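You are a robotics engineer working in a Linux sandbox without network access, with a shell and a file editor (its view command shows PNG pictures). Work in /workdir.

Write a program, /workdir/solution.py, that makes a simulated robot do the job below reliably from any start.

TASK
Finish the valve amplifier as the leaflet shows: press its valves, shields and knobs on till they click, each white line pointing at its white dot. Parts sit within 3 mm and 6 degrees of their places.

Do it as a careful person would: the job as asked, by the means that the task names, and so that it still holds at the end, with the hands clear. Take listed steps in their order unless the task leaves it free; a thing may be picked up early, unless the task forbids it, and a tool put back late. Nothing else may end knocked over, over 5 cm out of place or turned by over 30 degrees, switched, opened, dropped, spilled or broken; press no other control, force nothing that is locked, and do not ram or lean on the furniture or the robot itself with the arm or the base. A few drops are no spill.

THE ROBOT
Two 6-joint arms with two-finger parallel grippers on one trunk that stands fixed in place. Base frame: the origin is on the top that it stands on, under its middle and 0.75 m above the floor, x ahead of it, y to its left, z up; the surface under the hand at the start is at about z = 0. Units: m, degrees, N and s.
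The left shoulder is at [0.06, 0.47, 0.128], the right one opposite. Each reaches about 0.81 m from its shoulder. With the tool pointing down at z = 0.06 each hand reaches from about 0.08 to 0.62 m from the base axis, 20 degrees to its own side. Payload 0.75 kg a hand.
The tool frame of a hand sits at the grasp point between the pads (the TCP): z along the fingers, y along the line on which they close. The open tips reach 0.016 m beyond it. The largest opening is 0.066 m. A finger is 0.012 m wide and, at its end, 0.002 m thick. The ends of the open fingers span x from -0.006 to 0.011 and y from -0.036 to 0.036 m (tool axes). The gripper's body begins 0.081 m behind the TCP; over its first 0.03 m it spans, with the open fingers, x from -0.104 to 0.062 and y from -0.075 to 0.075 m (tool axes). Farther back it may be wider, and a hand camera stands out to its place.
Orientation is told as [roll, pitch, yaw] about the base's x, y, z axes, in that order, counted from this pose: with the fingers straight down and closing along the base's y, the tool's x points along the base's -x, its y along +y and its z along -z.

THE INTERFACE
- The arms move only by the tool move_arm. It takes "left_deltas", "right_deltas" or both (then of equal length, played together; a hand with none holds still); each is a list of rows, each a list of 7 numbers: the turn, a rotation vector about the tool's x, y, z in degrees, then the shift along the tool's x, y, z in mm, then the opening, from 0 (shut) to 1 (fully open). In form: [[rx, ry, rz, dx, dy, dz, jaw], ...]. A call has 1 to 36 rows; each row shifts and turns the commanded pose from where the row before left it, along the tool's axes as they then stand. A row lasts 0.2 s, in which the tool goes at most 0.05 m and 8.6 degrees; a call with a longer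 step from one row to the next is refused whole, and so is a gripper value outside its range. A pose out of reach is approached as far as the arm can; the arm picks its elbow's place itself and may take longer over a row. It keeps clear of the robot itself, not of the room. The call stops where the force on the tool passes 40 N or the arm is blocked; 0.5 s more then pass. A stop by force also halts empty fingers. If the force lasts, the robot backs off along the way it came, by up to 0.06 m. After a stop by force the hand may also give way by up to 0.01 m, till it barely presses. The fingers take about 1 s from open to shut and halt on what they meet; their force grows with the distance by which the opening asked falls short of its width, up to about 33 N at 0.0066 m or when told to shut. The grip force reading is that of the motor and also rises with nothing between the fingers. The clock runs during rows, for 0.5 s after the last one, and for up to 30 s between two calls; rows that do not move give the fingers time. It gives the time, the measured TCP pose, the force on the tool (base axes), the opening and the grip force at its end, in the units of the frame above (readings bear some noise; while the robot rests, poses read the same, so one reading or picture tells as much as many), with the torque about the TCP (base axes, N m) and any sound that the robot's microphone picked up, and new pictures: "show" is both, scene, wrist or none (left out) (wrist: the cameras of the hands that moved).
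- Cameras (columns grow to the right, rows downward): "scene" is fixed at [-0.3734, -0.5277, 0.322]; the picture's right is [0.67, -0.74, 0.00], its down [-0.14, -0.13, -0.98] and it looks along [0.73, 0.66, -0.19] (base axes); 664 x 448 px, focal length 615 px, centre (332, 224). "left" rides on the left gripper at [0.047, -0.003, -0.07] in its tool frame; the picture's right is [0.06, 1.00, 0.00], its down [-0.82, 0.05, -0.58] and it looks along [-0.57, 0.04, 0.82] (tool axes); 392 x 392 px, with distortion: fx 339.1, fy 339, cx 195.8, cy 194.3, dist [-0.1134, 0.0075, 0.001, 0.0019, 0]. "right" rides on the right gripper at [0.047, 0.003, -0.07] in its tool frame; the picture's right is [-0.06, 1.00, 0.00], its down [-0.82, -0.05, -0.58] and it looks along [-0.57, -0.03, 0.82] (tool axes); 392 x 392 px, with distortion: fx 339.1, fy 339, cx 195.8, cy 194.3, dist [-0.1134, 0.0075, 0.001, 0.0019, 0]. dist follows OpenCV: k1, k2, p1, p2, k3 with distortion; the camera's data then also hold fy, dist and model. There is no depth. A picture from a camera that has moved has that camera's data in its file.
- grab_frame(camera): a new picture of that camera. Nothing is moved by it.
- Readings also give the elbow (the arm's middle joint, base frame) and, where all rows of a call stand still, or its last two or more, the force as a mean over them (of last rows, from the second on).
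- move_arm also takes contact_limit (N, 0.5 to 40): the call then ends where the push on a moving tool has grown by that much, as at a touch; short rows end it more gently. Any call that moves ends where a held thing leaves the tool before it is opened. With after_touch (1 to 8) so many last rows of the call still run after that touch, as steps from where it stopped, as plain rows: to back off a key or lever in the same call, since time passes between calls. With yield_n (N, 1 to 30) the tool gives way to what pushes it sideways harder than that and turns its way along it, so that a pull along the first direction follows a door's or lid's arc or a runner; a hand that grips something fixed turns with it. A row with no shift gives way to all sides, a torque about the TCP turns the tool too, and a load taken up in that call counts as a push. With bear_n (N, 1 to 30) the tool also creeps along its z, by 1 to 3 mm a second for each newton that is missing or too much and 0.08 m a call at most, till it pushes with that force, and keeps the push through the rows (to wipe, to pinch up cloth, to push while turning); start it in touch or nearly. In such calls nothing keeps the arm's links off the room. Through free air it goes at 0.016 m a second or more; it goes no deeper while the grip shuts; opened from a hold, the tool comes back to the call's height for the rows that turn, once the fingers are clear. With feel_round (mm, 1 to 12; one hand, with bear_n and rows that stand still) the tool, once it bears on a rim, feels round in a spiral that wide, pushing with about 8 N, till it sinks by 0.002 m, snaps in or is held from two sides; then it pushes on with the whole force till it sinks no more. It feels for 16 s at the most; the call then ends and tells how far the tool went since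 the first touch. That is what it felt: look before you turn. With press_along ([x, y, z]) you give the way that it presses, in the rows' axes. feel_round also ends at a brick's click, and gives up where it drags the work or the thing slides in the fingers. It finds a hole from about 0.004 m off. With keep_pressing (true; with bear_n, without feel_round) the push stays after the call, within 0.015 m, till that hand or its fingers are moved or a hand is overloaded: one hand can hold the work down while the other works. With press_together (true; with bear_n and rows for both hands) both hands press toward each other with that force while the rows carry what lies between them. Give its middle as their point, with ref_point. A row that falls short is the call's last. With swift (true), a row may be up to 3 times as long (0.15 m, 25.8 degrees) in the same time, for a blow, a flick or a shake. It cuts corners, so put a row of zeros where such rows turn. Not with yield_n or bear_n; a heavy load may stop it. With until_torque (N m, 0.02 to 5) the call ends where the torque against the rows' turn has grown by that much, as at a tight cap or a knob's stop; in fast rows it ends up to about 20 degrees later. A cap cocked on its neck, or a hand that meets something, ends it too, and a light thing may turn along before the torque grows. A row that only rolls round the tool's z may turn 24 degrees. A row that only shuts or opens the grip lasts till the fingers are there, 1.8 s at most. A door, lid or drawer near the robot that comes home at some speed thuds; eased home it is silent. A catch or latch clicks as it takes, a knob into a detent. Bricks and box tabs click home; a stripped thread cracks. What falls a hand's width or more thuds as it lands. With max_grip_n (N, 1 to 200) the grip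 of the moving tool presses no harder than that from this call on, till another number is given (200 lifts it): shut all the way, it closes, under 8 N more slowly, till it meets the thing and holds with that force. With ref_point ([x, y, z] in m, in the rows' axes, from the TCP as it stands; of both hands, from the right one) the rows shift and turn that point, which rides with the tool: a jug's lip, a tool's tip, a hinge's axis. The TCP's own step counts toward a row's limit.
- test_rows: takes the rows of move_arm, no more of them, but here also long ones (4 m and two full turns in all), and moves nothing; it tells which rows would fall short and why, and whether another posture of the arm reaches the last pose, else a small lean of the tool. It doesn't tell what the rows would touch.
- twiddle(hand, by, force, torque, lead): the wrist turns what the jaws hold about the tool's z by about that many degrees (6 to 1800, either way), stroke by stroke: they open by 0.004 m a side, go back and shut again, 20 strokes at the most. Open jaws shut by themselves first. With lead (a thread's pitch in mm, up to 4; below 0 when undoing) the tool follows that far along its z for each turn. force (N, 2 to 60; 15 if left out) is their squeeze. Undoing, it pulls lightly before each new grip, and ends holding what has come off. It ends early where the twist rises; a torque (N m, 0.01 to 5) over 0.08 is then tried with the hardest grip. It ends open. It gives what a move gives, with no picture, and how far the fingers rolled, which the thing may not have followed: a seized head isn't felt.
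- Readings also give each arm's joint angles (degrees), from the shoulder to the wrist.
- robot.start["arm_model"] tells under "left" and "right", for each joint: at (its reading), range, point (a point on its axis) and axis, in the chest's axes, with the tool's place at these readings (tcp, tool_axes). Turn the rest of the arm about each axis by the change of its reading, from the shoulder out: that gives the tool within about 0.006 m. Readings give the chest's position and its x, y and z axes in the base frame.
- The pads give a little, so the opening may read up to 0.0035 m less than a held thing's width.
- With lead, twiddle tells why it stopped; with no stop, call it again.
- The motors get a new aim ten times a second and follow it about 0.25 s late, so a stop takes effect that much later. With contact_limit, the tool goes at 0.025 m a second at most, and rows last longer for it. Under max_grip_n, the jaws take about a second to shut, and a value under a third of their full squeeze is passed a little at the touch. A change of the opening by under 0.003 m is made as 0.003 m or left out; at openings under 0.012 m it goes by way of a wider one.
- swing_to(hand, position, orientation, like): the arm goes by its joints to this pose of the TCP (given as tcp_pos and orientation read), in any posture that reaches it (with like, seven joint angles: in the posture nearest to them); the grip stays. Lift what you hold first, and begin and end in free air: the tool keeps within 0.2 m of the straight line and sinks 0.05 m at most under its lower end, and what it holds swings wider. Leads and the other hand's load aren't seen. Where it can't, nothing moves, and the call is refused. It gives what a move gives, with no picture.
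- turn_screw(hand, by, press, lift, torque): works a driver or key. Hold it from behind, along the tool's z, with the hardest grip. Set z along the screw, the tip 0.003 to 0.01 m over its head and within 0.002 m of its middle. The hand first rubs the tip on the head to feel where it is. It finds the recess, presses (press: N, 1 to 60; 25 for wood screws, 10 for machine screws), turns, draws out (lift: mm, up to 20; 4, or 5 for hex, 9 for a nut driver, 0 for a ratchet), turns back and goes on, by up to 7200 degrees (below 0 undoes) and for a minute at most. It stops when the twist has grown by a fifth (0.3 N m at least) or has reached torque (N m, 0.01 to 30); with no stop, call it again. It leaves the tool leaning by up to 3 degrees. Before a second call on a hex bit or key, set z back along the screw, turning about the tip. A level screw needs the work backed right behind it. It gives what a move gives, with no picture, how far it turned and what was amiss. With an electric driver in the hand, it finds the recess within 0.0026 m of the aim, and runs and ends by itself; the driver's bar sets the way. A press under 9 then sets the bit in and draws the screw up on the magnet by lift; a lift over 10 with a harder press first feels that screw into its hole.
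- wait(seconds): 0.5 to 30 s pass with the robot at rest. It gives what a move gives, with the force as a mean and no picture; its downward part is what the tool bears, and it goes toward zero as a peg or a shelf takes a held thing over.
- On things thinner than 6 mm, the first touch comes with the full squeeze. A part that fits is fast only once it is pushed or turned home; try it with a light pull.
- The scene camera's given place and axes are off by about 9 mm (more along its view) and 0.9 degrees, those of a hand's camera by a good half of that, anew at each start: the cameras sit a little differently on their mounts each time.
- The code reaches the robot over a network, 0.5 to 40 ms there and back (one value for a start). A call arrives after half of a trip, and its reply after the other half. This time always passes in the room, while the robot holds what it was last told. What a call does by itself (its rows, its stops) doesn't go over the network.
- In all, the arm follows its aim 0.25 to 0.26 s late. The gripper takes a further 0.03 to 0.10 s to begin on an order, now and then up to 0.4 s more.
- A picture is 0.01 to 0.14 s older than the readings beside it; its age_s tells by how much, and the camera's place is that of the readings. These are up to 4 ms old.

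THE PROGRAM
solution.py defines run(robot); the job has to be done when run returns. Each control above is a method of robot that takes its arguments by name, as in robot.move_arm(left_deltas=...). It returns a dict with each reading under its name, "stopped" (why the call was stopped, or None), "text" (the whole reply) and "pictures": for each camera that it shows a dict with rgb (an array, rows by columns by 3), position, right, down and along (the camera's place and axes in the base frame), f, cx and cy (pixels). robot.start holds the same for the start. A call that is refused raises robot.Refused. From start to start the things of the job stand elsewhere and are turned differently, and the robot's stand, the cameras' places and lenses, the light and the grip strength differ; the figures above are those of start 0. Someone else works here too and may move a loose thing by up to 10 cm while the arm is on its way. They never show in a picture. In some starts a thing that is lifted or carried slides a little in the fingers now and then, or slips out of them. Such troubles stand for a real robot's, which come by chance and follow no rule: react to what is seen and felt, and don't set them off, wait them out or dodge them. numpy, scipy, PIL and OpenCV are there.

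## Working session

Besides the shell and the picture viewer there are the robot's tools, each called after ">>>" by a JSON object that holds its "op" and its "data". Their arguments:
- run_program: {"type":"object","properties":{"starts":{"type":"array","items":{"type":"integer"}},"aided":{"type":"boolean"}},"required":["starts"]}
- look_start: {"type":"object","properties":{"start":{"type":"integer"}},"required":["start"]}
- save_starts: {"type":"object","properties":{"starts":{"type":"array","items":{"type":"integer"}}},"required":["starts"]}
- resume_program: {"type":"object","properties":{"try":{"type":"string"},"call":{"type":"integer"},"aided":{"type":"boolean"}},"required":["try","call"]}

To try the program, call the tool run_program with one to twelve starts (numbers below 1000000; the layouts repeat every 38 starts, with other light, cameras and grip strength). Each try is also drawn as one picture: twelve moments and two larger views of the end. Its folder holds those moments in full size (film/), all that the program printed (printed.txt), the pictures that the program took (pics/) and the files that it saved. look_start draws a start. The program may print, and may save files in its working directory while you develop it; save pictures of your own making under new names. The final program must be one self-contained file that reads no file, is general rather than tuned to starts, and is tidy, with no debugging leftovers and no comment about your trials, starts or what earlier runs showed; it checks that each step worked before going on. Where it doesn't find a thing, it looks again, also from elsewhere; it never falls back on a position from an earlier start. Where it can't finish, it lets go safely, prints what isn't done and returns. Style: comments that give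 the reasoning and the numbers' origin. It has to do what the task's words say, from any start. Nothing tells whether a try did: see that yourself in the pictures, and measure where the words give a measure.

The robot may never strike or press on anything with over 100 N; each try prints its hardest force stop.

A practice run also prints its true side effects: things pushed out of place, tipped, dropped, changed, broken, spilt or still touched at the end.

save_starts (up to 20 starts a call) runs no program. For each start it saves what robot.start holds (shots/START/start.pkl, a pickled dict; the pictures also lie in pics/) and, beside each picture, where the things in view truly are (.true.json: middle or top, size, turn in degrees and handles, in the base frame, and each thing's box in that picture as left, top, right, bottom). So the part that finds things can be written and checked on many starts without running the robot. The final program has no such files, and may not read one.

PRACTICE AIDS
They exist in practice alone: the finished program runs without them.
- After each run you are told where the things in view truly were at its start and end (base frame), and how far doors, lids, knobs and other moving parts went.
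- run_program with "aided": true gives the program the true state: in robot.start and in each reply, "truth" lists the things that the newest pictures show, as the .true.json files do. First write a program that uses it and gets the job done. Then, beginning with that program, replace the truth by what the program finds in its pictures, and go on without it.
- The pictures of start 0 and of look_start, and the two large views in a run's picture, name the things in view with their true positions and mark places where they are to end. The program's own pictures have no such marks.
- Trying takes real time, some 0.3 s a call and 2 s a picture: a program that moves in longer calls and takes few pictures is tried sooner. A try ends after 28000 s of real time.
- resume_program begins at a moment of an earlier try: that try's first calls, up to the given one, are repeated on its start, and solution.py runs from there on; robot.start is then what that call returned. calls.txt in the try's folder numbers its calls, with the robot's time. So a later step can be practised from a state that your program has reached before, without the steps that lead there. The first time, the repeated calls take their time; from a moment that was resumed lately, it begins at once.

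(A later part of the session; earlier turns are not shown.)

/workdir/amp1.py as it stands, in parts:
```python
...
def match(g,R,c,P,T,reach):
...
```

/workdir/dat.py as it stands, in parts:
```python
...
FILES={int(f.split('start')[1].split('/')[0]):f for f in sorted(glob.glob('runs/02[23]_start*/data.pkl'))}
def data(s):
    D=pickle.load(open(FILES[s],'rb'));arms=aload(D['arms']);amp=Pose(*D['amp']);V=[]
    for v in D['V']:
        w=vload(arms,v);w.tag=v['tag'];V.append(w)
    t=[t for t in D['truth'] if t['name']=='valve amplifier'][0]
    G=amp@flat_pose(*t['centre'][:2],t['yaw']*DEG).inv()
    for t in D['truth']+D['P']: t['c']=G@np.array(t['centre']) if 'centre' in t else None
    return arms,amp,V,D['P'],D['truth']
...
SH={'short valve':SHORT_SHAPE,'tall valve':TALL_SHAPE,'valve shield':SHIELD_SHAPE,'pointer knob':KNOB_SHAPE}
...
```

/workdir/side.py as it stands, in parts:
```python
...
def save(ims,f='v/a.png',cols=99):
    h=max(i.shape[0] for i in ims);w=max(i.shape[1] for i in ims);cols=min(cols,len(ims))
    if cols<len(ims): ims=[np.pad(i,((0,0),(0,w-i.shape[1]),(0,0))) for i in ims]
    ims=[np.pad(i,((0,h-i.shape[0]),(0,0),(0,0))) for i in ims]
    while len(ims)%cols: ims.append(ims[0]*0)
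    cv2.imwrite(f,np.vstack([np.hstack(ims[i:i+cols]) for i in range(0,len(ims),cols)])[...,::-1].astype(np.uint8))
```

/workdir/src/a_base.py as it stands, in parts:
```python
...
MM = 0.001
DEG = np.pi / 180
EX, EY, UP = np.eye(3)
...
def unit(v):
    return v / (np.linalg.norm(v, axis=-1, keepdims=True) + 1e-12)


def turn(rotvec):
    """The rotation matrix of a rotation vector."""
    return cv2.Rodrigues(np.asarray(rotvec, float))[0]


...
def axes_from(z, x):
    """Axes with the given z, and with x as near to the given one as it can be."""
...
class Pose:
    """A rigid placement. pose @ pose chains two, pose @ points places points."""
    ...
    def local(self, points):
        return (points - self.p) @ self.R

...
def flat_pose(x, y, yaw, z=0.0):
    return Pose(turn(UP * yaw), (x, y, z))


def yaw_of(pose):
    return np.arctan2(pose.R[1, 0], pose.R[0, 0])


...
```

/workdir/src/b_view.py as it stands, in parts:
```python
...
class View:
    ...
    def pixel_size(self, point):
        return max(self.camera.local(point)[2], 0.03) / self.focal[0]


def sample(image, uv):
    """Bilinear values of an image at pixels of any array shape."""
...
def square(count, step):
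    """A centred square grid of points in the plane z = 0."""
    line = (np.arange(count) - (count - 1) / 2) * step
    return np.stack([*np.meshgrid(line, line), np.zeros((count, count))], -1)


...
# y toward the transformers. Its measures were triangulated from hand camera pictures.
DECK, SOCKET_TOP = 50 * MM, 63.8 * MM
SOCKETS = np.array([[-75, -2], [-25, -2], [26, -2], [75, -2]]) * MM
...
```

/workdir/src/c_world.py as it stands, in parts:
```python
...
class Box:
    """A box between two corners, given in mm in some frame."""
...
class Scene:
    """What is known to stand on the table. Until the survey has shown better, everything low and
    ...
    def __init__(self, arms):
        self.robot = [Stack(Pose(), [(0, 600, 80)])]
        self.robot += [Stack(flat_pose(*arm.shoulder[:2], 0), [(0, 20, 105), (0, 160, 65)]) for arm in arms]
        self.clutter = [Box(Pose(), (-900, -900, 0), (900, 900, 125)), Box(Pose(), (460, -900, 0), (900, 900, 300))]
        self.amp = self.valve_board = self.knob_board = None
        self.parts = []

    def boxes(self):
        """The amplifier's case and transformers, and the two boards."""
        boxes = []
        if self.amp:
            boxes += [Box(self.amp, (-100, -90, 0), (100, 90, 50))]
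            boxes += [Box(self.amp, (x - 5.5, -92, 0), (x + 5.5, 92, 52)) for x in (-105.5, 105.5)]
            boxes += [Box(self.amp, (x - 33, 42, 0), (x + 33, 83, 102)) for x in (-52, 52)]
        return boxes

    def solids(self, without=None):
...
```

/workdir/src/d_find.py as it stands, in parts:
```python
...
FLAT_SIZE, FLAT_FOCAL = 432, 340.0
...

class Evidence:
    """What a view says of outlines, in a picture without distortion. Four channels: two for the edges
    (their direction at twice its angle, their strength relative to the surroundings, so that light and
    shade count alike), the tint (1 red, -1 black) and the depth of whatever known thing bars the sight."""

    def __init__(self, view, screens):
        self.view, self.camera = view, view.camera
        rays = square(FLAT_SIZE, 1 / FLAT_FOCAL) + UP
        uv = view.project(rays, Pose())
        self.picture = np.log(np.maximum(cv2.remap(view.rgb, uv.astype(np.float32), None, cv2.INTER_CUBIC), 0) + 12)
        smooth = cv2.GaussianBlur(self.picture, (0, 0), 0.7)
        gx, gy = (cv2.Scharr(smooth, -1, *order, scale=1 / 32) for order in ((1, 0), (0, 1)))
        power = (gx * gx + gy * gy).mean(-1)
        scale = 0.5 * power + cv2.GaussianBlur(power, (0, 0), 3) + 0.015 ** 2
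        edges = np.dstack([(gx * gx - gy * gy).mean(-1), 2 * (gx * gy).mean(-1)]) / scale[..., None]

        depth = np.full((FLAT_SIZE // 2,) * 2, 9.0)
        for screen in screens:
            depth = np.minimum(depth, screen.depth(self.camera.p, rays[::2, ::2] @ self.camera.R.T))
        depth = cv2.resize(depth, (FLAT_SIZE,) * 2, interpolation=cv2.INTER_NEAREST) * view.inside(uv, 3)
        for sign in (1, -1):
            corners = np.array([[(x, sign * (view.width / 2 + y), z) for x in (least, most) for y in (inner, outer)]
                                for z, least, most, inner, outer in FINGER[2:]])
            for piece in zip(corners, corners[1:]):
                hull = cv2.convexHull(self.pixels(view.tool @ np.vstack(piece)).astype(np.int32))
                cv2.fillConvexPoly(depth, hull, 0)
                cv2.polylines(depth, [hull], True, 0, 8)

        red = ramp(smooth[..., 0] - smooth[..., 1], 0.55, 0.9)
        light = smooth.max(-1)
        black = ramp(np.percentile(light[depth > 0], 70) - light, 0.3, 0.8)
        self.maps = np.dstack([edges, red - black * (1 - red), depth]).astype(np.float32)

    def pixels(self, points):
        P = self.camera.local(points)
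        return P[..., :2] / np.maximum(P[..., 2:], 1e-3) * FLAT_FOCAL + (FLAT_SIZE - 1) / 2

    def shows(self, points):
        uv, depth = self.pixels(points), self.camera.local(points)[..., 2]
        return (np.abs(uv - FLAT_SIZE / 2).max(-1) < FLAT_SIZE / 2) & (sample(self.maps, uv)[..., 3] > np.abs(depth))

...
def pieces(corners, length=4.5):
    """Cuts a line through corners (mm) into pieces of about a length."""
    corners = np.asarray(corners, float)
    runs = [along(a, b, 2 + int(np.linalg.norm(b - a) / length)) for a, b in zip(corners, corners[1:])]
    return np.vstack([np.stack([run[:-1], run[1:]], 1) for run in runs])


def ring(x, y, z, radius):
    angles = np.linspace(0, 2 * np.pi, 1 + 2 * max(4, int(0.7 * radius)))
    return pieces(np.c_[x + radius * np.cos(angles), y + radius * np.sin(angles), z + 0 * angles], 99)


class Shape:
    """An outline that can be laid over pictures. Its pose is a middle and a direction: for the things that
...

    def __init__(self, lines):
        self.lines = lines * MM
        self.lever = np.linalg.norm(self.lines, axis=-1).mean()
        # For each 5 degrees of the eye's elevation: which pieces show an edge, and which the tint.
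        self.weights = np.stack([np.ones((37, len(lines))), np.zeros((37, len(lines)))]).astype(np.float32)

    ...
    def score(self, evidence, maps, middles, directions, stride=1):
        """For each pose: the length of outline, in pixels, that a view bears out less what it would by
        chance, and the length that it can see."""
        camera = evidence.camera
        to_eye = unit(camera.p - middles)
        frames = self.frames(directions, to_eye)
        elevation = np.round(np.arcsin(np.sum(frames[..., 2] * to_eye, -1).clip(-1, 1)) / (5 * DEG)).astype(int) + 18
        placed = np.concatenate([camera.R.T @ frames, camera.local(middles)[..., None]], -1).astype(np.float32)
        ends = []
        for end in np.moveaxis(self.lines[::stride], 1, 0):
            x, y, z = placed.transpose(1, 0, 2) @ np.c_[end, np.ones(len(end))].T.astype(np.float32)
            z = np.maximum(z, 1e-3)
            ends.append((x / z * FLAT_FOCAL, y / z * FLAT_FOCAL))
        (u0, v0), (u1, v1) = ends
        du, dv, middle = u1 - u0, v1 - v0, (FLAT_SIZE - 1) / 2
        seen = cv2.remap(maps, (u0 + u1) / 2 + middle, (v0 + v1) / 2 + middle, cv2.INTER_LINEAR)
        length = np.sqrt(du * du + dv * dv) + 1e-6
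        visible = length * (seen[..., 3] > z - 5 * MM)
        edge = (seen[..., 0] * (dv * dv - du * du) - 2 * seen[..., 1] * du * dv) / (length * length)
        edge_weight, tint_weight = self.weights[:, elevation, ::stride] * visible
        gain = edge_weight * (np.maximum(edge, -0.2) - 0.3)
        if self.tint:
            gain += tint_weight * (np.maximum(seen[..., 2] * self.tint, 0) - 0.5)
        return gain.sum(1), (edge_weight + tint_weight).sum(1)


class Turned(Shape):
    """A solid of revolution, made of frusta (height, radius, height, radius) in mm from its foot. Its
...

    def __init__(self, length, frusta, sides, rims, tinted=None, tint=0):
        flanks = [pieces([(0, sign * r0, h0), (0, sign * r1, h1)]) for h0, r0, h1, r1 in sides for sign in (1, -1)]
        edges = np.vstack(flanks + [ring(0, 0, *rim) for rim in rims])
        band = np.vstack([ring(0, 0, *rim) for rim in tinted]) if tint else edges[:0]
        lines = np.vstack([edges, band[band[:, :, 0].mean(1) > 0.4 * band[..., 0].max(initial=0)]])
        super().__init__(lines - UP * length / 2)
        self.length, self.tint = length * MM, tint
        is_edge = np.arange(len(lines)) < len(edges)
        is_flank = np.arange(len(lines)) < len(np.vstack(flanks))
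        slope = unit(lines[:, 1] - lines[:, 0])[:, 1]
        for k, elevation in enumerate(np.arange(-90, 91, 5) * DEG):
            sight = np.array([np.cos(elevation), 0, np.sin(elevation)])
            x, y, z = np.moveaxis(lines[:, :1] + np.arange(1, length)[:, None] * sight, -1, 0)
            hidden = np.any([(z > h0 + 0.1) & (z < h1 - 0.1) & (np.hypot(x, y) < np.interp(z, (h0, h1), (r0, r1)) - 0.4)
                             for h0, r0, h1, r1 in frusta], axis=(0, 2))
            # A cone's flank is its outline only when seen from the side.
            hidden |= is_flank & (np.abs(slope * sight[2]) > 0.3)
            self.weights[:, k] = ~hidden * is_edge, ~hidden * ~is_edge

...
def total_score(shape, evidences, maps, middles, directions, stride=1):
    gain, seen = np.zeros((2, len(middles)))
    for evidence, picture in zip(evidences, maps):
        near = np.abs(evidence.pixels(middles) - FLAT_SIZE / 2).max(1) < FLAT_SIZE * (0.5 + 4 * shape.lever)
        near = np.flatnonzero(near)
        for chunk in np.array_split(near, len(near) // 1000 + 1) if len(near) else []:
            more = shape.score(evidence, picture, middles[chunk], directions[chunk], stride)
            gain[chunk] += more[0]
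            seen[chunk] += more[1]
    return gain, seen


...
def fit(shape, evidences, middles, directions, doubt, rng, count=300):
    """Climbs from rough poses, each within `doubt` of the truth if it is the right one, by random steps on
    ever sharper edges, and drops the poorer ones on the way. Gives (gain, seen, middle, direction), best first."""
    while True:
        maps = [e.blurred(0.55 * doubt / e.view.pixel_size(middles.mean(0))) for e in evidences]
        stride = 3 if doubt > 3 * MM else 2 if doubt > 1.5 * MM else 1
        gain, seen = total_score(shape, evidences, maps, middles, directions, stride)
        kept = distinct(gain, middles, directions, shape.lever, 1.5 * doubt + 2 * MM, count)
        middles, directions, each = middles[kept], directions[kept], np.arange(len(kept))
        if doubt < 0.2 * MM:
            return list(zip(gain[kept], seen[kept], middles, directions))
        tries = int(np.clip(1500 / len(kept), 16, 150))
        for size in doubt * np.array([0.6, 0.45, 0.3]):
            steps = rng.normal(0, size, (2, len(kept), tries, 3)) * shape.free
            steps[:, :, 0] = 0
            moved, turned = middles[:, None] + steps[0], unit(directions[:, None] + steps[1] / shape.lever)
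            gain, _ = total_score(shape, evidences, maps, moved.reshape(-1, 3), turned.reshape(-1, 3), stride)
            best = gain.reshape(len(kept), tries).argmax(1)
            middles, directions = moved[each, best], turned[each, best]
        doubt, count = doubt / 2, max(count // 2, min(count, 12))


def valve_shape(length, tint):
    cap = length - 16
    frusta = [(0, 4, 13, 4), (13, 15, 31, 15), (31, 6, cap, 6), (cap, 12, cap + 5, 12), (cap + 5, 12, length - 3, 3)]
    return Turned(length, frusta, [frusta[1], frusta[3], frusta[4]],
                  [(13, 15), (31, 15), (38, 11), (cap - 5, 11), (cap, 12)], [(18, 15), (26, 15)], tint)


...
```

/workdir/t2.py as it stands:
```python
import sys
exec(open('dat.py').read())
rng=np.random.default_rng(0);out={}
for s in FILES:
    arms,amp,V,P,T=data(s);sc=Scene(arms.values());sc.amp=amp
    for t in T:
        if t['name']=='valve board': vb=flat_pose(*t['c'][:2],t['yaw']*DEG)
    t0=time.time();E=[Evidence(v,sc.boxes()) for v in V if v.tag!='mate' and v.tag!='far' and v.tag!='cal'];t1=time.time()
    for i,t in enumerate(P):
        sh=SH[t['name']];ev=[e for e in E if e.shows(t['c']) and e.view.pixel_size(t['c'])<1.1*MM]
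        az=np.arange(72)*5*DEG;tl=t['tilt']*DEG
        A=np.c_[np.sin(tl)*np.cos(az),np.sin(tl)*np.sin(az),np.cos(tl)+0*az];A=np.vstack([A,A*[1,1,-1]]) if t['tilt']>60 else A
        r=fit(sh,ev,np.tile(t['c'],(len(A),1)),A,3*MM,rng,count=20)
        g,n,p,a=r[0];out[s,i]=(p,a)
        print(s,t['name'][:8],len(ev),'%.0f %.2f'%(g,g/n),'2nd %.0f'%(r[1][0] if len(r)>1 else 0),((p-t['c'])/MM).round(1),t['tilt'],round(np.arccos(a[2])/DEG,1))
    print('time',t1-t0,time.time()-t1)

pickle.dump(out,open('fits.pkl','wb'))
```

View /workdir/v/a.png

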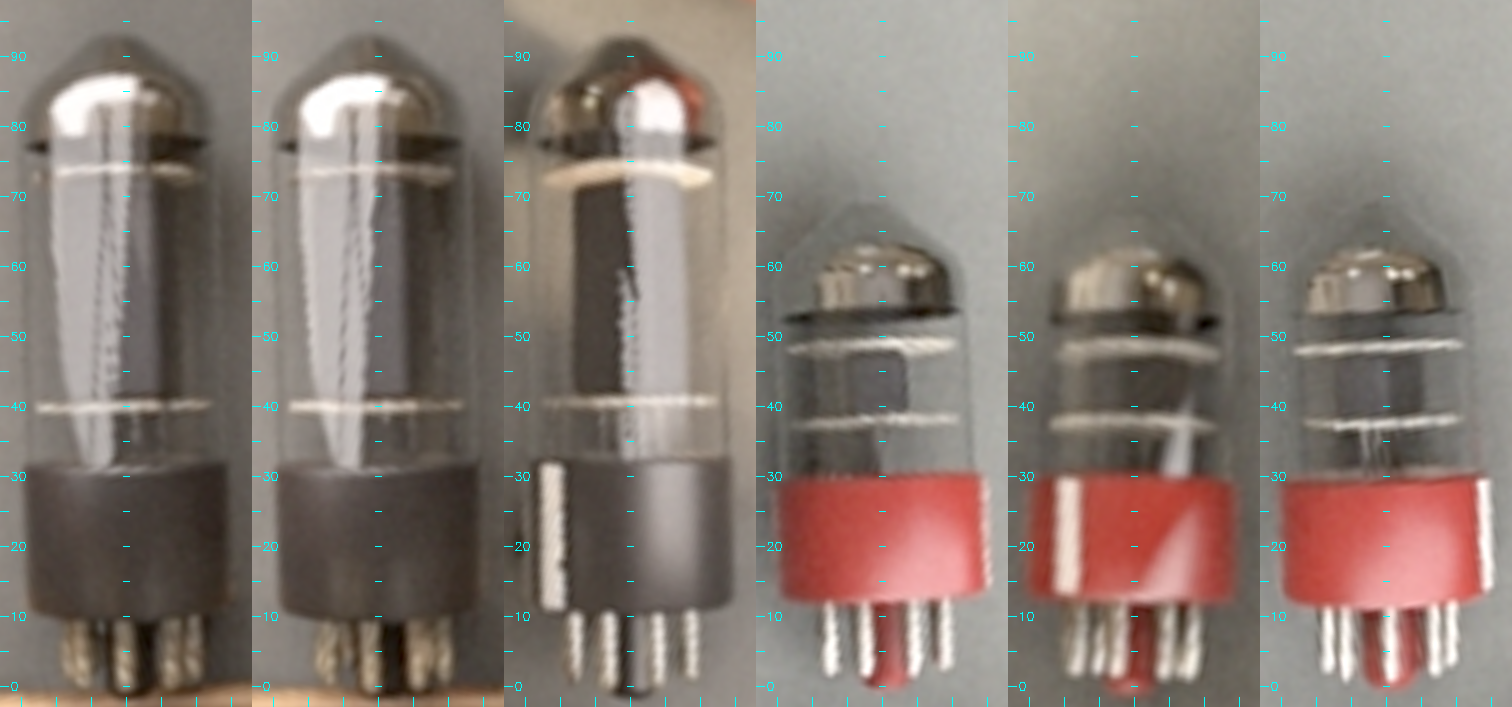

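```bash
cd /workdir && python3 - <<'E'
s=open('src/d_find.py').read()
a=s.index("        gx, gy = (cv2.Scharr");b=s.index("        depth = np.full")
s=s[:a]+'''        gx, gy = slopes(smooth)
        (gxx, gxy), (_, gyy) = slopes(gx), slopes(gy)
        # With the curvature added, a thin line answers in its middle, as a step does.
        xx, yy, xy = gx * gx + gxx * gxx + gxy * gxy, gy * gy + gyy * gyy + gxy * gxy, gx * gy + gxy * (gxx + gyy)
        power = (xx + yy).mean(-1)
        scale = 0.5 * power + cv2.GaussianBlur(power, (0, 0), 3) + 0.015 ** 2
        edges = np.dstack([(xx - yy).mean(-1), 2 * xy.mean(-1)]) / scale[..., None]

'''+s[b:]
s=s.replace('''class Evidence:''','''def slopes(image):
    return [cv2.Scharr(image, -1, *order, scale=1 / 32) for order in ((1, 0), (0, 1))]


class Evidence:''')
s=s.replace("gain = edge_weight * (np.maximum(edge, -0.2) - 0.3)","gain = edge_weight * (np.maximum(edge, -0.3) - self.strength[::stride] / 2)")
s=s.replace("def __init__(self, lines):\n        self.lines = lines * MM","def __init__(self, lines, strength=0.7):\n        self.lines, self.strength = lines * MM, np.full(len(lines), strength, np.float32)")
s=s.replace("np.stack([np.ones((37, len(lines))), np.zeros((37, len(lines)))]).astype(np.float32)","np.tile([[self.strength], [0 * self.strength]], (1, 37, 1))")
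a=s.index("    def __init__(self, length, frusta, sides");b=s.index("        slope = unit(lines")
s=s[:a]+'''    def __init__(self, length, frusta, flanks, rims, tinted=(), tint=0):
        groups = [(pieces([(0, sign * r0, h0), (0, sign * r1, h1)]), strength, "flank")
                  for h0, r0, h1, r1, strength in flanks for sign in (1, -1)]
        groups += [(ring(0, 0, h, r), strength, "rim") for h, r, strength in rims]
        groups += [(band[band[:, 0, 0] + band[:, 1, 0] > r], 1, "tint") for h, r in tinted for band in [ring(0, 0, h, r)]]
        lines = np.vstack([group[0] for group in groups])
        strength, role = (np.repeat([group[k] for group in groups], [len(group[0]) for group in groups]) for k in (1, 2))
        super().__init__(lines - UP * length / 2, strength)
        self.length, self.tint = length * MM, tint
'''+s[b:]
s=s.replace("hidden |= is_flank &",'hidden |= (role == "flank") &').replace("~hidden * is_edge, ~hidden * ~is_edge",'~hidden * strength * (role != "tint"), ~hidden * (role == "tint")')
a=s.index("def valve_shape")
s=s[:a]+'''def valve_shape(length, base, glass, mica, tint):
    socle, cone = (13, 14.7, base, 14.7), (length - 9.3, glass - 2, length - 0.3, 3.2)
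    frusta = [(0, 4, 13, 4), socle, (mica, 5, length - 20, 5), (length - 16, glass - 2.5, *cone[:2]), cone]
    flanks = [(*socle, 0.8), (2, 9, 11, 9, 0.5), (2, 3.5, 11, 3.5, 0.5), (base + 2, glass, length - 17, glass, 0.35),
              (length - 14, glass - 3, length - 9, glass - 3, 0.4), (*cone, 0.3)]
    rims = [(13, 14.5, 0.55), (base, 14.7, 0.45), (mica, glass - 1.8, 0.6), (length - 20.2, glass - 1.8, 0.45),
            (length - 16, glass - 1.2, 0.4), (*cone[:2], 0.35), (*cone[2:], 0.35)]
    return Turned(length, frusta, flanks, rims, [(18, 14.7), (26, 14.7)], tint)


SHORT_SHAPE, TALL_SHAPE = valve_shape(69, 30, 13.5, 37.8, 1), valve_shape(95, 33.5, 14.3, 41.7, -1)
SHIELD_SHAPE = Turned(76, [(0, 18, 76, 18)], [(2, 18, 74, 18, 0.85)], [(0, 18.3, 0.7), (75.6, 17.4, 0.7), (76, 9, 0.7)])
KNOB_SHAPE = Turned(18, [(0, 11.3, 3, 11.3), (3, 10.2, 18, 10.2)], [(0, 11.5, 3, 11.5, 0.7), (4, 10.3, 18, 10.3, 0.8)],
                    [(0, 11.5, 0.7), (18, 10.1, 0.6)], [(7, 10.2), (14, 10.2)], -1)
'''
open('src/d_find.py','w').write(s)
E
cat > st.py <<'E'
import re,numpy as np
R={}
for l in open('o2.txt'):
    if l.startswith('time'): continue
    m=re.match(r'(\d+) (.{8}) (\d+) (\S+) (\S+) 2nd (\S+) \[(.*)\] (\S+) (\S+)',l)
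    R.setdefault((m[2],'stand' if int(m[8])<5 else 'lie'),[]).append([int(m[1]),float(m[5]),float(m[6])/max(float(m[4]),1),*map(float,m[7].split()),float(m[9])-float(m[8])])
np.set_printoptions(precision=2,suppress=True)
for k,a in sorted(R.items()):
    a=np.array(a);print(k,len(a),'q min/med %.2f %.2f'%(a[:,1].min(),np.median(a[:,1])),'mean',a[:,3:].mean(0),'sd',a[:,3:].std(0),'max',np.abs(a[:,3:]).max(0))
E
python3 t2.py > o2.txt; python3 st.py; python3 t3.py | cut -c1-600
```

```text
('pointer ', 'lie') 9 q min/med 0.09 0.27 mean [-0.41  0.16 -0.67  6.71] sd [ 0.99  0.67  0.76 17.23] max [ 2.3  1.7  2.4 55.4]
('pointer ', 'stand') 30 q min/med 0.21 0.34 mean [ 0.44 -0.07 -1.23  2.81] sd [1.23 0.55 0.44 1.46] max [2.7 1.4 2.3 7.4]
('short va', 'lie') 19 q min/med 0.08 0.14 mean [-0.01  0.47  0.03 -0.79] sd [1.23 0.61 0.68 0.77] max [2.8 2.3 1.1 2.5]
('short va', 'stand') 7 q min/med 0.17 0.22 mean [-0.47 -0.09 -1.14  1.03] sd [0.86 0.5  0.4  0.41] max [1.3 0.9 1.7 1.5]
('tall val', 'lie') 17 q min/med 0.00 0.12 mean [-0.26  0.37 -1.27  0.08] sd [1.36 0.73 1.21 2.37] max [2.9 2.3 4.9 8.1]
('tall val', 'stand') 9 q min/med 0.24 0.28 mean [-0.51  0.36 -1.2   0.52] sd [0.88 0.42 0.32 0.2 ] max [2.  1.  1.8 0.8]
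('valve sh', 'lie') 22 q min/med 0.13 0.34 mean [ 0.91  0.23 -0.77  0.35] sd [1.24 0.59 0.62 0.4 ] max [3.4 1.4 2.  1.1]
('valve sh', 'stand') 4 q min/med 0.37 0.40 mean [-0.22  0.17 -0.82  0.2 ] sd [0.85 0.2  0.45 0.07] max [1.5 0.5 1.3 0.3]
tall valve 0 [(5.0, 9.75, 0.51), (5.25, 3.25, 0.45), (18.25, 14.25, 0.85), (26.0, 9.75, 0.26), (28.75, 14.5, 0.76), (39.0, 13.75, 0.35), (41.5, 13.0, 0.38), (49.75, 6.5, 0.46), (50.5, 14.5, 0.49), (57.25, 8.25, 0.47), (58.0, 14.25, 0.54), (63.75, 14.25, 0.51), (79.5, 13.5, 0.42), (83.25, 13.5, 0.43)]
tall valve 1 [(1.25, 9.25, 0.22), (13.0, 14.25, 0.5), (33.25, 8.25, 0.26), (33.5, 14.5, 0.46), (41.75, 12.5, 0.65), (42.25, 7.25, 0.35), (74.25, 12.0, 0.46), (78.75, 13.0, 0.29), (86.25, 13.25, 0.34), (94.25, 3.25, 0.38)]
tall valve 2 [(41.75, 12.75, 0.25), (86.5, 12.5, 0.44), (95.0, 3.75, 0.32)]
valve shield 0 [(9.0, 18.0, 0.78), (10.0, 13.5, 0.38), (13.75, 13.75, 0.39), (15.25, 18.0, 0.83), (17.0, 5.25, 0.42), (19.0, 10.25, 0.36), (20.0, 13.25, 0.39), (23.0, 5.25, 0.43), (24.0, 11.0, 0.36), (24.0, 18.0, 0.85), (28.0, 12.25, 0.37), (31.0, 9.25, 0.35), (31.0, 18.0, 0.86), (31.75, 5.25, 0.4), (33.5, 12.5, 0.38), (36.5, 12.0, 0.38), (40.0, 12.25, 0.39), (42.0, 4.75, 0.39), (42.5, 11.75, 0.39), (43.25, 18.0, 0.86), (46.0, 5.0, 0.38), (48.0, 18.0, 0.85), (51.0, 12.0, 0.39), (52.0, 6.5, 0.38), (55.5, 12.5, 0.38), (55.5, 18.0, 0.83), (64.75, 5.5, 0.3)]
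valve shield 1 [(-0.25, 18.0, 0.68), (76.0, 16.5, 0.72), (77.5, 9.5, 0.46)]
valve shield 2 [(0.0, 17.75, 0.23), (68.0, 18.25, 0.23), (75.0, 17.5, 0.43), (76.0, 8.5, 0.53)]
pointer knob 0 [(1.25, 12.0, 0.67), (6.75, 6.0, 0.29), (10.5, 6.0, 0.28), (15.0, 10.5, 0.81)]
pointer knob 1 [(0.0, 11.75, 0.76), (18.0, 9.75, 0.26), (21.75, 11.5, 0.27)]
pointer knob 2 [(1.0, 12.5, 0.44), (17.0, 10.5, 0.74)]
short valve 0 [(5.0, 9.5, 0.53), (6.5, 3.5, 0.49), (19.75, 14.5, 0.79), (35.25, 13.5, 0.29), (41.5, 16.75, 0.25), (42.25, 13.25, 0.37), (53.0, 13.0, 0.45), (57.0, 12.5, 0.37)]
short valve 1 [(13.25, 14.0, 0.44), (29.75, 14.25, 0.46), (38.0, 12.0, 0.55), (38.5, 3.75, 0.25), (39.0, 8.0, 0.3), (47.5, 3.75, 0.19), (48.75, 11.25, 0.4), (52.75, 12.5, 0.24), (60.25, 12.25, 0.32), (68.25, 3.0, 0.35)]
short valve 2 [(24.5, 15.25, 0.11), (28.5, 15.5, 0.11), (60.0, 12.5, 0.32), (69.25, 11.0, 0.11), (69.75, 3.5, 0.24)]
```

View /workdir/v/a.png

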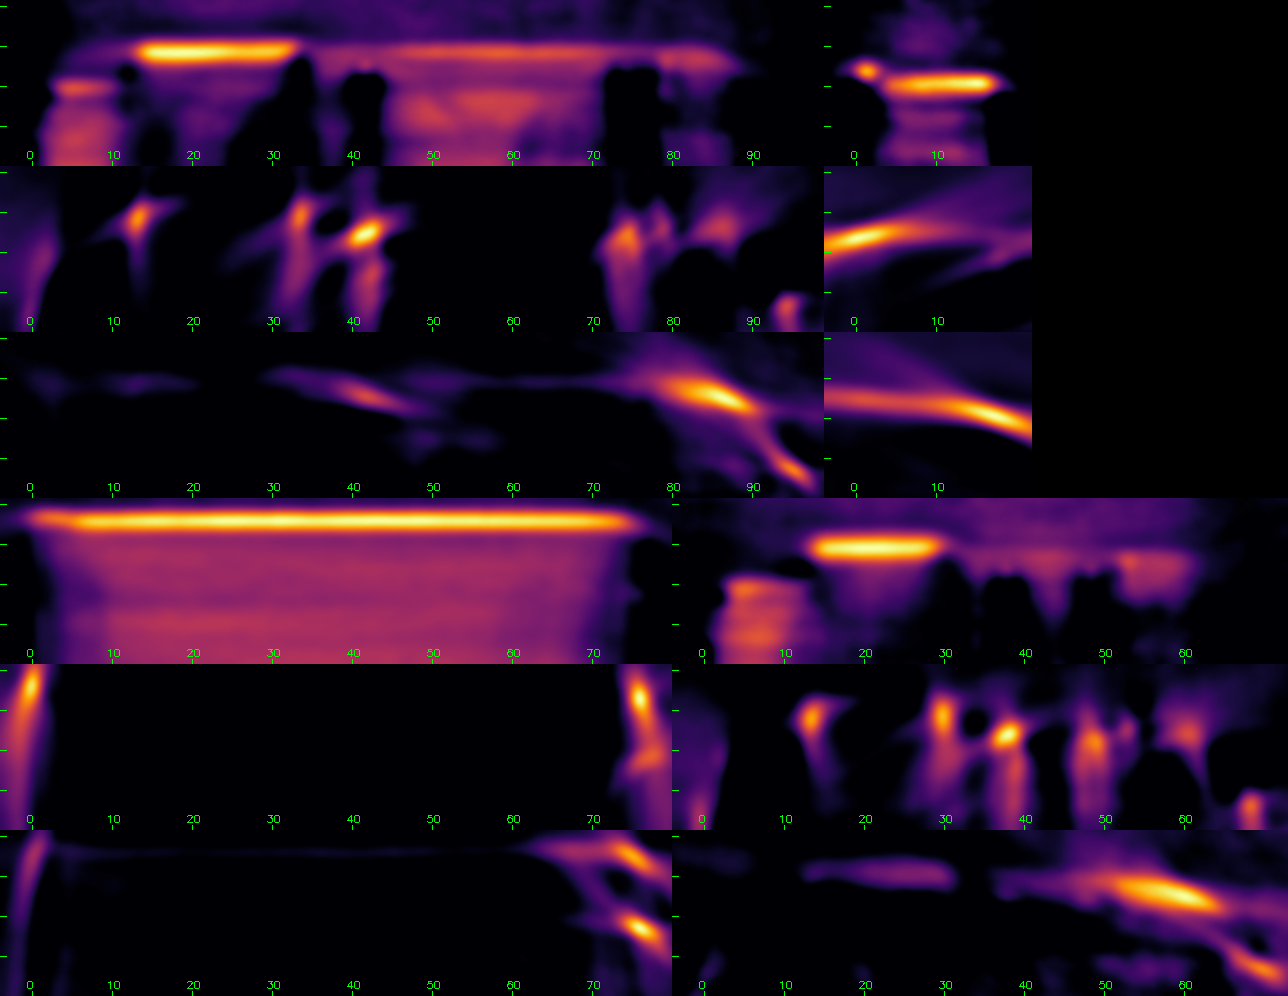

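```bash
cd /workdir && python3 - <<'E'
exec(open('dat.py').read())
arms,amp,V,P,T=data(0)
for t in T:
    if t['name'] not in SH: print(t['name'],t['centre'],t.get('size'),t.get('yaw'),t.get('tilt'))
save([np.clip(v.rgb,0,255).astype(np.uint8) for v in V if v.tag=='far'],cols=3)
E
```

```text
valve amplifier [0.272, 0.054, 0.051] [0.222, 0.184, 0.102] -92.0 0
knob board [0.274, -0.167, 0.004] [0.13, 0.16, 0.008] -86.0 0
valve board [0.306, 0.266, 0.012] [0.125, 0.145, 0.023] -95.0 0
amplifier leaflet [0.541, -0.011, 0.133] [0.42, 0.193, 0.265] -92.0 0
green plug [0.262, -0.374, 0.007] [0.014, 0.014, 0.073] 90.0 90
red plug [0.262, -0.333, 0.007] [0.014, 0.014, 0.073] 90.0 90
green patch lead [0.391, -0.395, 0.003] None None None
green plug [0.262, -0.416, 0.007] [0.014, 0.014, 0.073] 90.0 90
patch synthesizer [0.302, -0.58, 0.029] [0.258, 0.169, 0.058] -90.0 0
red plug [0.262, -0.291, 0.007] [0.014, 0.014, 0.073] 90.0 90
orange t-shirt [0.385, 0.519, 0.034] None None None
red patch lead [0.391, -0.312, 0.003] None None None
synthesizer tune knob [0.358, -0.496, 0.064] None None None
```

View /workdir/v/a.png

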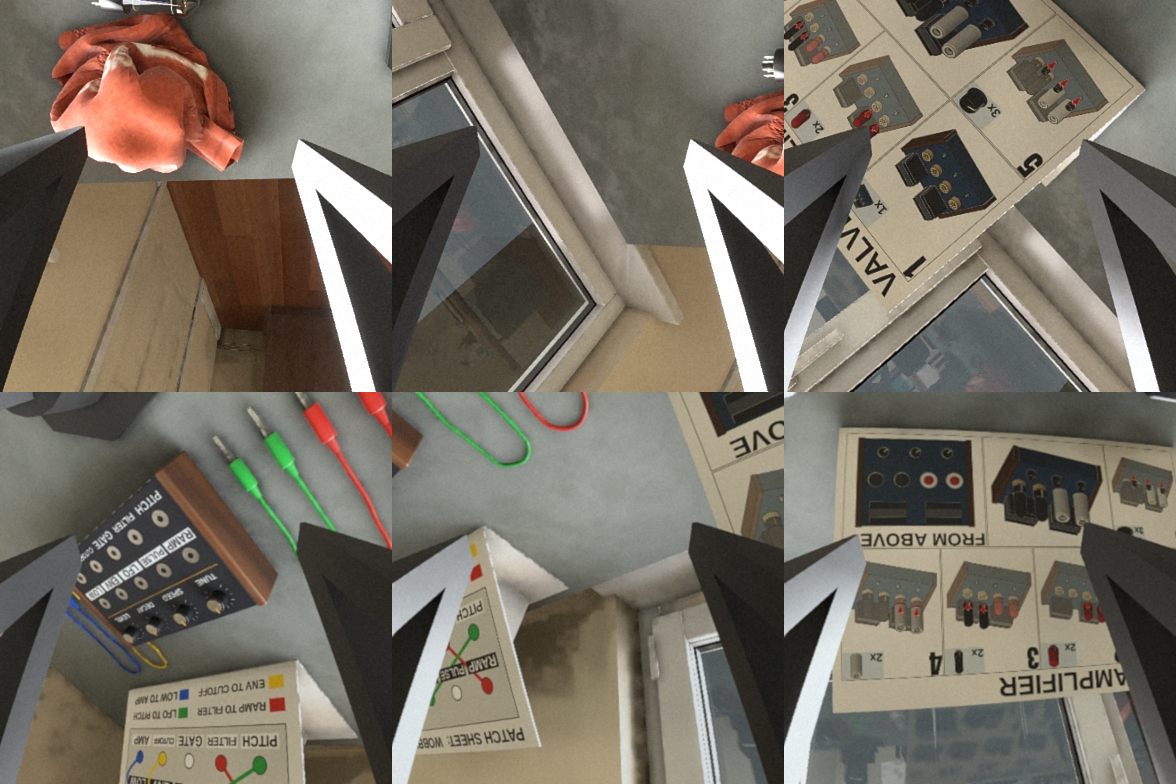

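```bash
cd /workdir && sed -i 's/DECK, SOCKET_TOP = 50 \* MM, 63.8 \* MM/DECK, SOCKET_TOP = 50.7 * MM, 64.5 * MM/' src/b_view.py && python3 - <<'E'
s=open('dat.py').read()
s=s.replace("amp=Pose(*D['amp']);V=[]\n","amp=Pose(*D['amp']);V=[]\n    if '022_' in FILES[s] or '023_' in FILES[s]:\n        for a in arms.values(): a.errors=a.errors+np.eye(17)[8]*0.0007\n")
s+='''def mosaic(E,grid):
    A=np.array([np.where(e.shows(grid)[...,None],np.exp(sample(e.picture,e.pixels(grid)))-12,np.nan) for e in E if e.shows(grid[::8,::8]).any()])
    import warnings;warnings.simplefilter('ignore');return np.clip(np.nan_to_num(np.nanmedian(A,0)),0,255).astype(np.uint8)
'''
open('dat.py','w').write(s)
E
python3 - <<'E'
exec(open('dat.py').read())
arms,amp,V,P,T=data(18);sc=Scene(arms.values());sc.amp=amp
E=[Evidence(v,sc.boxes()) for v in V if v.tag!='mate'];N={t['name']:t for t in T};fp=lambda n:flat_pose(*N[n]['c'][:2],N[n]['yaw']*DEG)
L=fp('amplifier leaflet');best=[]
u,w=np.meshgrid(np.arange(-220,220,3.),np.arange(0,290,3.))
def G(y0,lean,u,w): return L@(np.dstack([u,y0+w*np.sin(lean*DEG),w*np.cos(lean*DEG)])*MM)
EE=[e for e in E if e.shows(G(-96,25,u,w)[::6,::6]).mean()>0.05]
for y0 in range(-102,-86,2):
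    for lean in range(16,34,2):
        g=G(y0,lean,u,w);A=np.array([np.where(e.shows(g),np.hypot(*np.moveaxis(sample(e.maps,e.pixels(g))[...,:2],-1,0)),np.nan) for e in EE]);n=np.isfinite(A).sum(0)
        best.append((np.nanmean(np.nanvar(A[:,n>2],0)),y0,lean))
print(sorted(best)[:4]);_,y0,lean=min(best)
u,w=np.meshgrid(np.arange(-230,230,.5),np.arange(310,-10,-.5));a=mosaic(EE,G(y0,lean,u,w))
g=square(400,0.5*MM)[::-1]
b=mosaic(E,fp('valve board')@(g+UP*.023));c=mosaic(E,fp('knob board')@(g+UP*.008))
save([a,np.vstack([b,c])])
E
```

```text
[(np.float32(0.02908101), -98, 30), (np.float32(0.033565246), -102, 32), (np.float32(0.033655215), -100, 30), (np.float32(0.035019353), -96, 28)]
```

View /workdir/v/a.png

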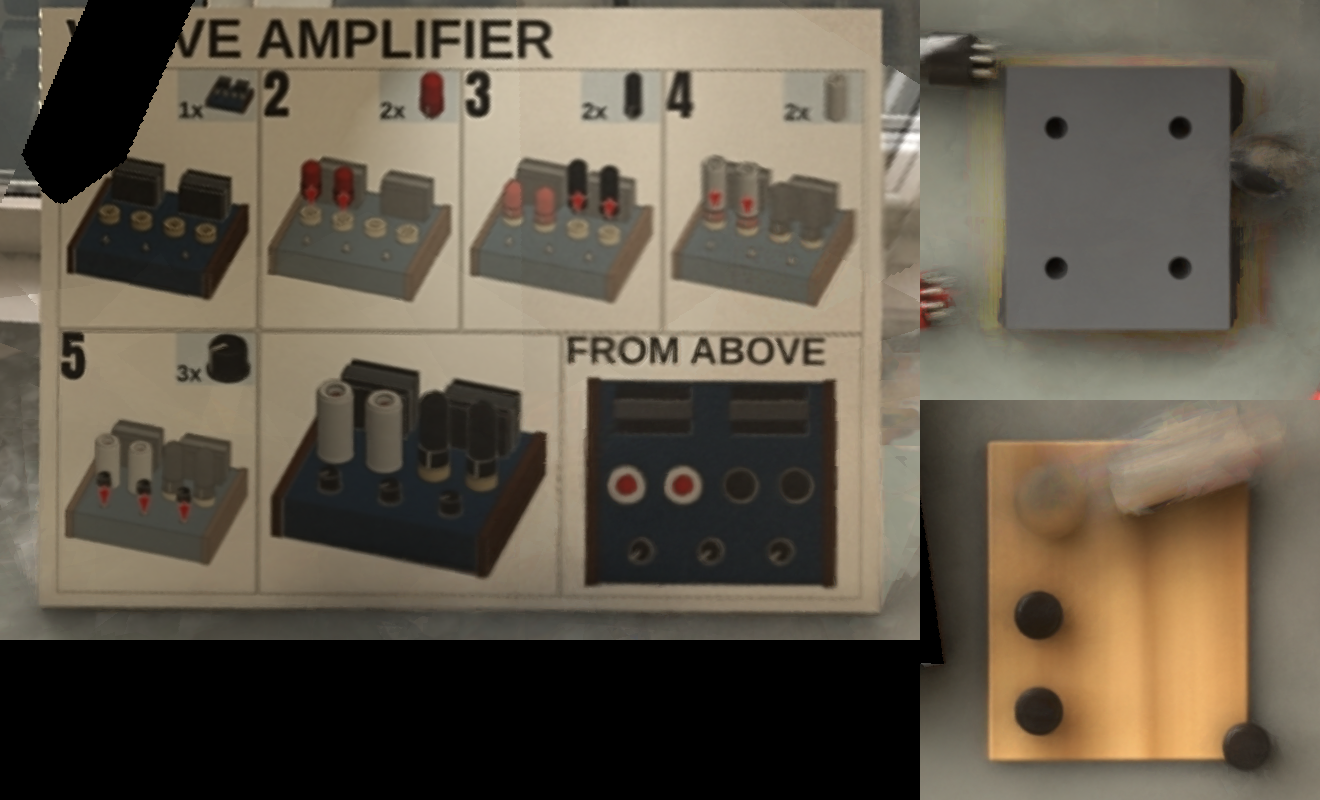

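```bash
cd /workdir && python3 - <<'E'
s=open('src/d_find.py').read()
a=s.index("def valve_shape")
s=s[:a]+'''def oblong(x, y, z):
    return pieces([(-x, -y, z), (x, -y, z), (x, y, z), (-x, y, z), (-x, -y, z)])


def leaflet_lines():
    """The leaflet's edge and the frames of its pictures, as (across, up the sheet); it leans back by 30 degrees."""
    lines = [[(-210, 7), (210, 7), (210, 305), (-210, 305), (-210, 7)], [(-201, 145), (201, 145)],
             [(-201, 13), (201, 13), (201, 275), (-201, 275), (-201, 13)], [(-100.5, 13), (-100.5, 275)]]
    return np.vstack([pieces([(u, w / 2 - 98, w * 0.866) for u, w in line], 12) for line in lines])


FOAM_TOP = 23 * MM
HOLES = np.array([(x, y) for x in (-31, 31) for y in (-35, 35)]) * MM
VALVE_BOARD = Shape(np.vstack([oblong(56, 65.5, 23), oblong(62.5, 72.5, 8)] + [ring(*hole / MM, 23, 5.5) for hole in HOLES]))
KNOB_BOARD = Shape(oblong(65, 80, 8))
LEAFLET = Shape(leaflet_lines())


'''+s[a:]
s=s.replace('''    for evidence, picture in zip(evidences, maps):
        near = np.abs(evidence.pixels(middles) - FLAT_SIZE / 2).max(1) < FLAT_SIZE * (0.5 + 4 * shape.lever)
        near = np.flatnonzero(near)
''','''    for evidence, picture in zip(evidences, maps):
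        x, y, z = evidence.camera.local(middles).T
        near = np.flatnonzero(np.maximum(np.abs(x), np.abs(y)) < 0.6 * z + 1.5 * shape.lever)
''')
s=s.replace("e.view.pixel_size(middles.mean(0))","max(e.camera.p[2], 0.08) * FLAT_FOCAL")
s=s.replace("0.55 * doubt / max(e.camera.p[2], 0.08) * FLAT_FOCAL","0.55 * doubt * FLAT_FOCAL / max(e.camera.p[2] - middles[0, 2], 0.08)")
s+='''

def headings(angles):
    return np.stack([np.cos(angles), np.sin(angles), 0 * angles], -1)


def find_flat(shape, evidences, low, high, turns, rng):
    """The best pose of a thing that lies flat somewhere between two corners, and how well it fits."""
    count = int(np.prod(np.subtract(high, low)) * np.ptp(turns) * shape.lever / (7 * MM) ** 3)
    middles = np.c_[rng.uniform(low, high, (count, 2)), np.zeros(count)]
    gain, seen, middle, direction = fit(shape, evidences, middles, headings(rng.uniform(*turns, count)), 6 * MM, rng, 60)[0]
    return Pose(axes_from(UP, direction), middle), gain / max(seen, 500)
'''
open('src/d_find.py','w').write(s)
s=open('src/c_world.py').read()
s=s.replace('''        return boxes
''','''        if self.valve_board:
            boxes += [Box(self.valve_board, (-62.5, -72.5, 0), (62.5, 72.5, 8)),
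                      Box(self.valve_board, (-56, -65.5, 0), (56, 65.5, 23))]
        if self.knob_board:
            boxes += [Box(self.knob_board, (-65, -80, 0), (65, 80, 8))]
        if self.leaflet:
            boxes += [Box(self.leaflet @ Pose(turn(EX * -30 * DEG), (0, -98 * MM, 0)), (-210, 0, 0), (210, 150, 306))]
        return boxes
''').replace("self.amp = self.valve_board = self.knob_board = None","self.amp = self.valve_board = self.knob_board = self.leaflet = None")
open('src/c_world.py','w').write(s)
E
cat > t4.py <<'E'
import sys
exec(open('dat.py').read())
rng=np.random.default_rng(0);out={}
for s in list(FILES)[int(sys.argv[1])::2]:
    arms,amp,V,P,T=data(s);sc=Scene(arms.values());sc.amp=amp;N={t['name']:t for t in T}
    E=[Evidence(v,sc.boxes()) for v in V if v.tag=='survey'];y=amp.p[1];o=[]
    for n,sh,lo,hi,tu in(('valve board',VALVE_BOARD,(.12,y+.1),(.48,y+.4),(0,np.pi)),('knob board',KNOB_BOARD,(.12,y-.4),(.48,y-.1),(0,np.pi)),('amplifier leaflet',LEAFLET,(.48,y-.22),(.68,y+.22),(-2,-1.15))):
        t0=time.time();p,q=find_flat(sh,E,lo,hi,tu,rng);t=N.get(n);out[s,n]=(p.R,p.p)
        o.append('%.2f %s %.1f %.0fs'%(q,((p.p-t['c'])[:2]/MM).round(0),(yaw_of(p)/DEG-t['yaw']+90)%180-90,time.time()-t0) if t else 'none')
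    print(s,' | '.join(o),flush=True)
pickle.dump(out,open('flat%s.pkl'%sys.argv[1],'wb'))
E
export OMP_NUM_THREADS=1 OPENBLAS_NUM_THREADS=1; python3 t4.py 0 & python3 t4.py 1; wait
```

```text
1 0.24 [-1.  0.] 0.2 9s | 0.34 [ 0. -0.] 0.3 6s | -0.33 [ 119. -320.] -21.4 7s
23 0.31 [-1. -0.] 0.2 9s | 0.32 [ 3. -0.] 0.5 5s | -0.35 [154.  29.] -18.1 9s
12 0.24 [1. 0.] 0.2 8s | 0.49 [0. 1.] 0.7 5s | -0.35 [120. -46.] 19.8 8s
0 0.29 [-2.  0.] 1.0 10s | 0.31 [2. 1.] 0.6 5s | -0.35 [125. -48.] -20.4 8s
14 0.25 [-0.  0.] -0.2 8s | 0.47 [1. 0.] -0.2 4s | -0.35 [150.  97.] 0.3 8s
18 0.37 [1. 1.] -0.0 7s | 0.34 [0. 1.] 0.1 5s | -0.35 [  90. -155.] 15.6 9s
19 0.32 [ 1. -0.] -0.4 6s | 0.36 [-0. -0.] -0.3 4s | -0.35 [122. 131.] -18.8 7s
2 0.35 [1. 1.] -0.1 8s | 0.48 [-1.  1.] -0.1 5s | -0.35 [105. 195.] 14.2 9s
20 0.16 [-1.  0.] -0.7 8s | 0.40 [ 1. -1.] -0.7 4s | -0.35 [ 96. -23.] 31.5 8s
27 0.37 [-0.  0.] 0.0 7s | 0.33 [0. 0.] -0.2 5s | -0.35 [132. -29.] -26.7 9s
5 0.33 [0. 0.] -1.0 8s | 0.40 [1. 0.] -1.1 4s | -0.35 [ 83. 115.] -18.8 7s
7 0.34 [-2.  1.] 0.1 7s | 0.49 [1. 1.] 0.2 5s | -0.35 [103. -79.] -11.6 8s
9 0.28 [-1.  1.] 0.4 6s | 0.42 [-1.  0.] 0.4 4s | -0.36 [122. 313.] -23.3 7s
```

```bash
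cd /workdir && sed -i 's|self.strength\[::stride\] / 2)|self.strength[::stride] / (1 + stride))|; s|LEAFLET = Shape(leaflet_lines())|LEAFLET = Shape(leaflet_lines(), 0.5)|' src/d_find.py
export OMP_NUM_THREADS=1 OPENBLAS_NUM_THREADS=1; python3 t4.py 0 & python3 t4.py 1; wait
```

```text
1 0.24 [-1.  0.] 0.2 8s | 0.34 [ 0. -0.] 0.3 4s | -0.22 [ 113. -324.] -5.6 7s
23 0.31 [-1. -0.] 0.2 8s | 0.32 [ 3. -0.] 0.5 5s | -0.25 [143.  29.] -15.2 8s
12 0.24 [1. 0.] 0.2 8s | 0.49 [0. 1.] 0.6 4s | -0.25 [119. -45.] 18.1 8s
0 0.29 [-2.  0.] 1.0 7s | 0.31 [2. 1.] 0.6 5s | -0.25 [124. -48.] -20.5 8s
14 0.25 [-1.  0.] -0.2 7s | 0.47 [1. 0.] -0.2 4s | -0.25 [ 140. -182.] -12.9 9s
18 0.37 [1. 1.] 0.0 8s | 0.34 [0. 1.] 0.0 5s | -0.25 [95. 36.] 22.5 8s
19 0.32 [ 1. -0.] -0.3 7s | 0.36 [-0. -0.] -0.3 5s | -0.25 [129. 129.] -18.8 8s
2 0.35 [1. 1.] -0.1 8s | 0.48 [-1.  1.] -0.1 5s | -0.25 [ 98. 123.] -29.4 8s
20 0.16 [-1.  0.] -0.7 8s | 0.40 [ 1. -1.] -0.6 5s | -0.25 [107. -35.] 21.0 8s
27 0.37 [-0.  0.] -0.0 7s | 0.33 [0. 0.] -0.1 6s | -0.25 [131. -27.] -27.6 8s
5 0.33 [0. 0.] -1.0 8s | 0.40 [1. 0.] -1.1 4s | -0.25 [ 62. 125.] 22.4 7s
7 0.34 [-2.  1.] 0.1 7s | 0.49 [1. 1.] 0.2 6s | -0.25 [109. -52.] -15.5 8s
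9 0.28 [-1.  1.] 0.4 7s | 0.42 [-1. -0.] 0.4 4s | -0.25 [100. 308.] -24.9 7s
```

```bash
cd /workdir && sed -i 's|z = np.maximum(z, 1e-3)|z = np.maximum(z, 10 * MM)|' src/d_find.py
export OMP_NUM_THREADS=1 OPENBLAS_NUM_THREADS=1; python3 t4.py 0 & python3 t4.py 1; wait
```

```text
1 0.24 [-1.  0.] 0.2 7s | 0.34 [ 0. -0.] 0.3 6s | 0.34 [-3.  0.] 0.0 8s
23 0.31 [-1. -0.] 0.2 8s | 0.32 [ 3. -0.] 0.5 5s | 0.36 [-1.  2.] 0.7 9s
0 0.29 [-2.  0.] 1.0 6s | 0.31 [2. 1.] 0.6 4s | 0.33 [-0.  1.] 0.9 8s
12 0.24 [1. 0.] 0.2 7s | 0.49 [0. 1.] 0.7 4s | 0.42 [-1. -1.] 0.0 10s
14 0.25 [-0.  0.] -0.2 8s | 0.47 [1. 0.] -0.2 5s | 0.29 [-2. -0.] -0.2 10s
18 0.37 [1. 1.] -0.0 8s | 0.34 [0. 1.] 0.0 5s | 0.38 [-1. -0.] -0.6 9s
19 0.32 [ 1. -0.] -0.4 7s | 0.36 [-0. -0.] -0.3 4s | 0.34 [-1. -1.] -0.9 9s
2 0.35 [1. 1.] -0.1 6s | 0.48 [-1.  1.] -0.1 4s | 0.41 [-2. -2.] -0.5 8s
20 0.16 [-1.  0.] -0.7 7s | 0.40 [ 1. -1.] -0.6 5s | 0.27 [-2. -1.] -0.5 8s
27 0.37 [-0.  0.] 0.0 8s | 0.33 [0. 0.] -0.1 5s | 0.38 [-1. -1.] 0.6 9s
5 0.33 [0. 0.] -1.0 7s | 0.40 [1. 0.] -1.0 4s | 0.42 [-2. -0.] -0.9 9s
7 0.34 [-2.  1.] 0.1 7s | 0.49 [1. 1.] 0.2 5s | 0.33 [-4.  2.] 0.7 9s
9 0.28 [-1.  1.] 0.4 7s | 0.42 [-1.  0.] 0.4 4s | 0.39 [-2.  1.] 0.8 7s
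```

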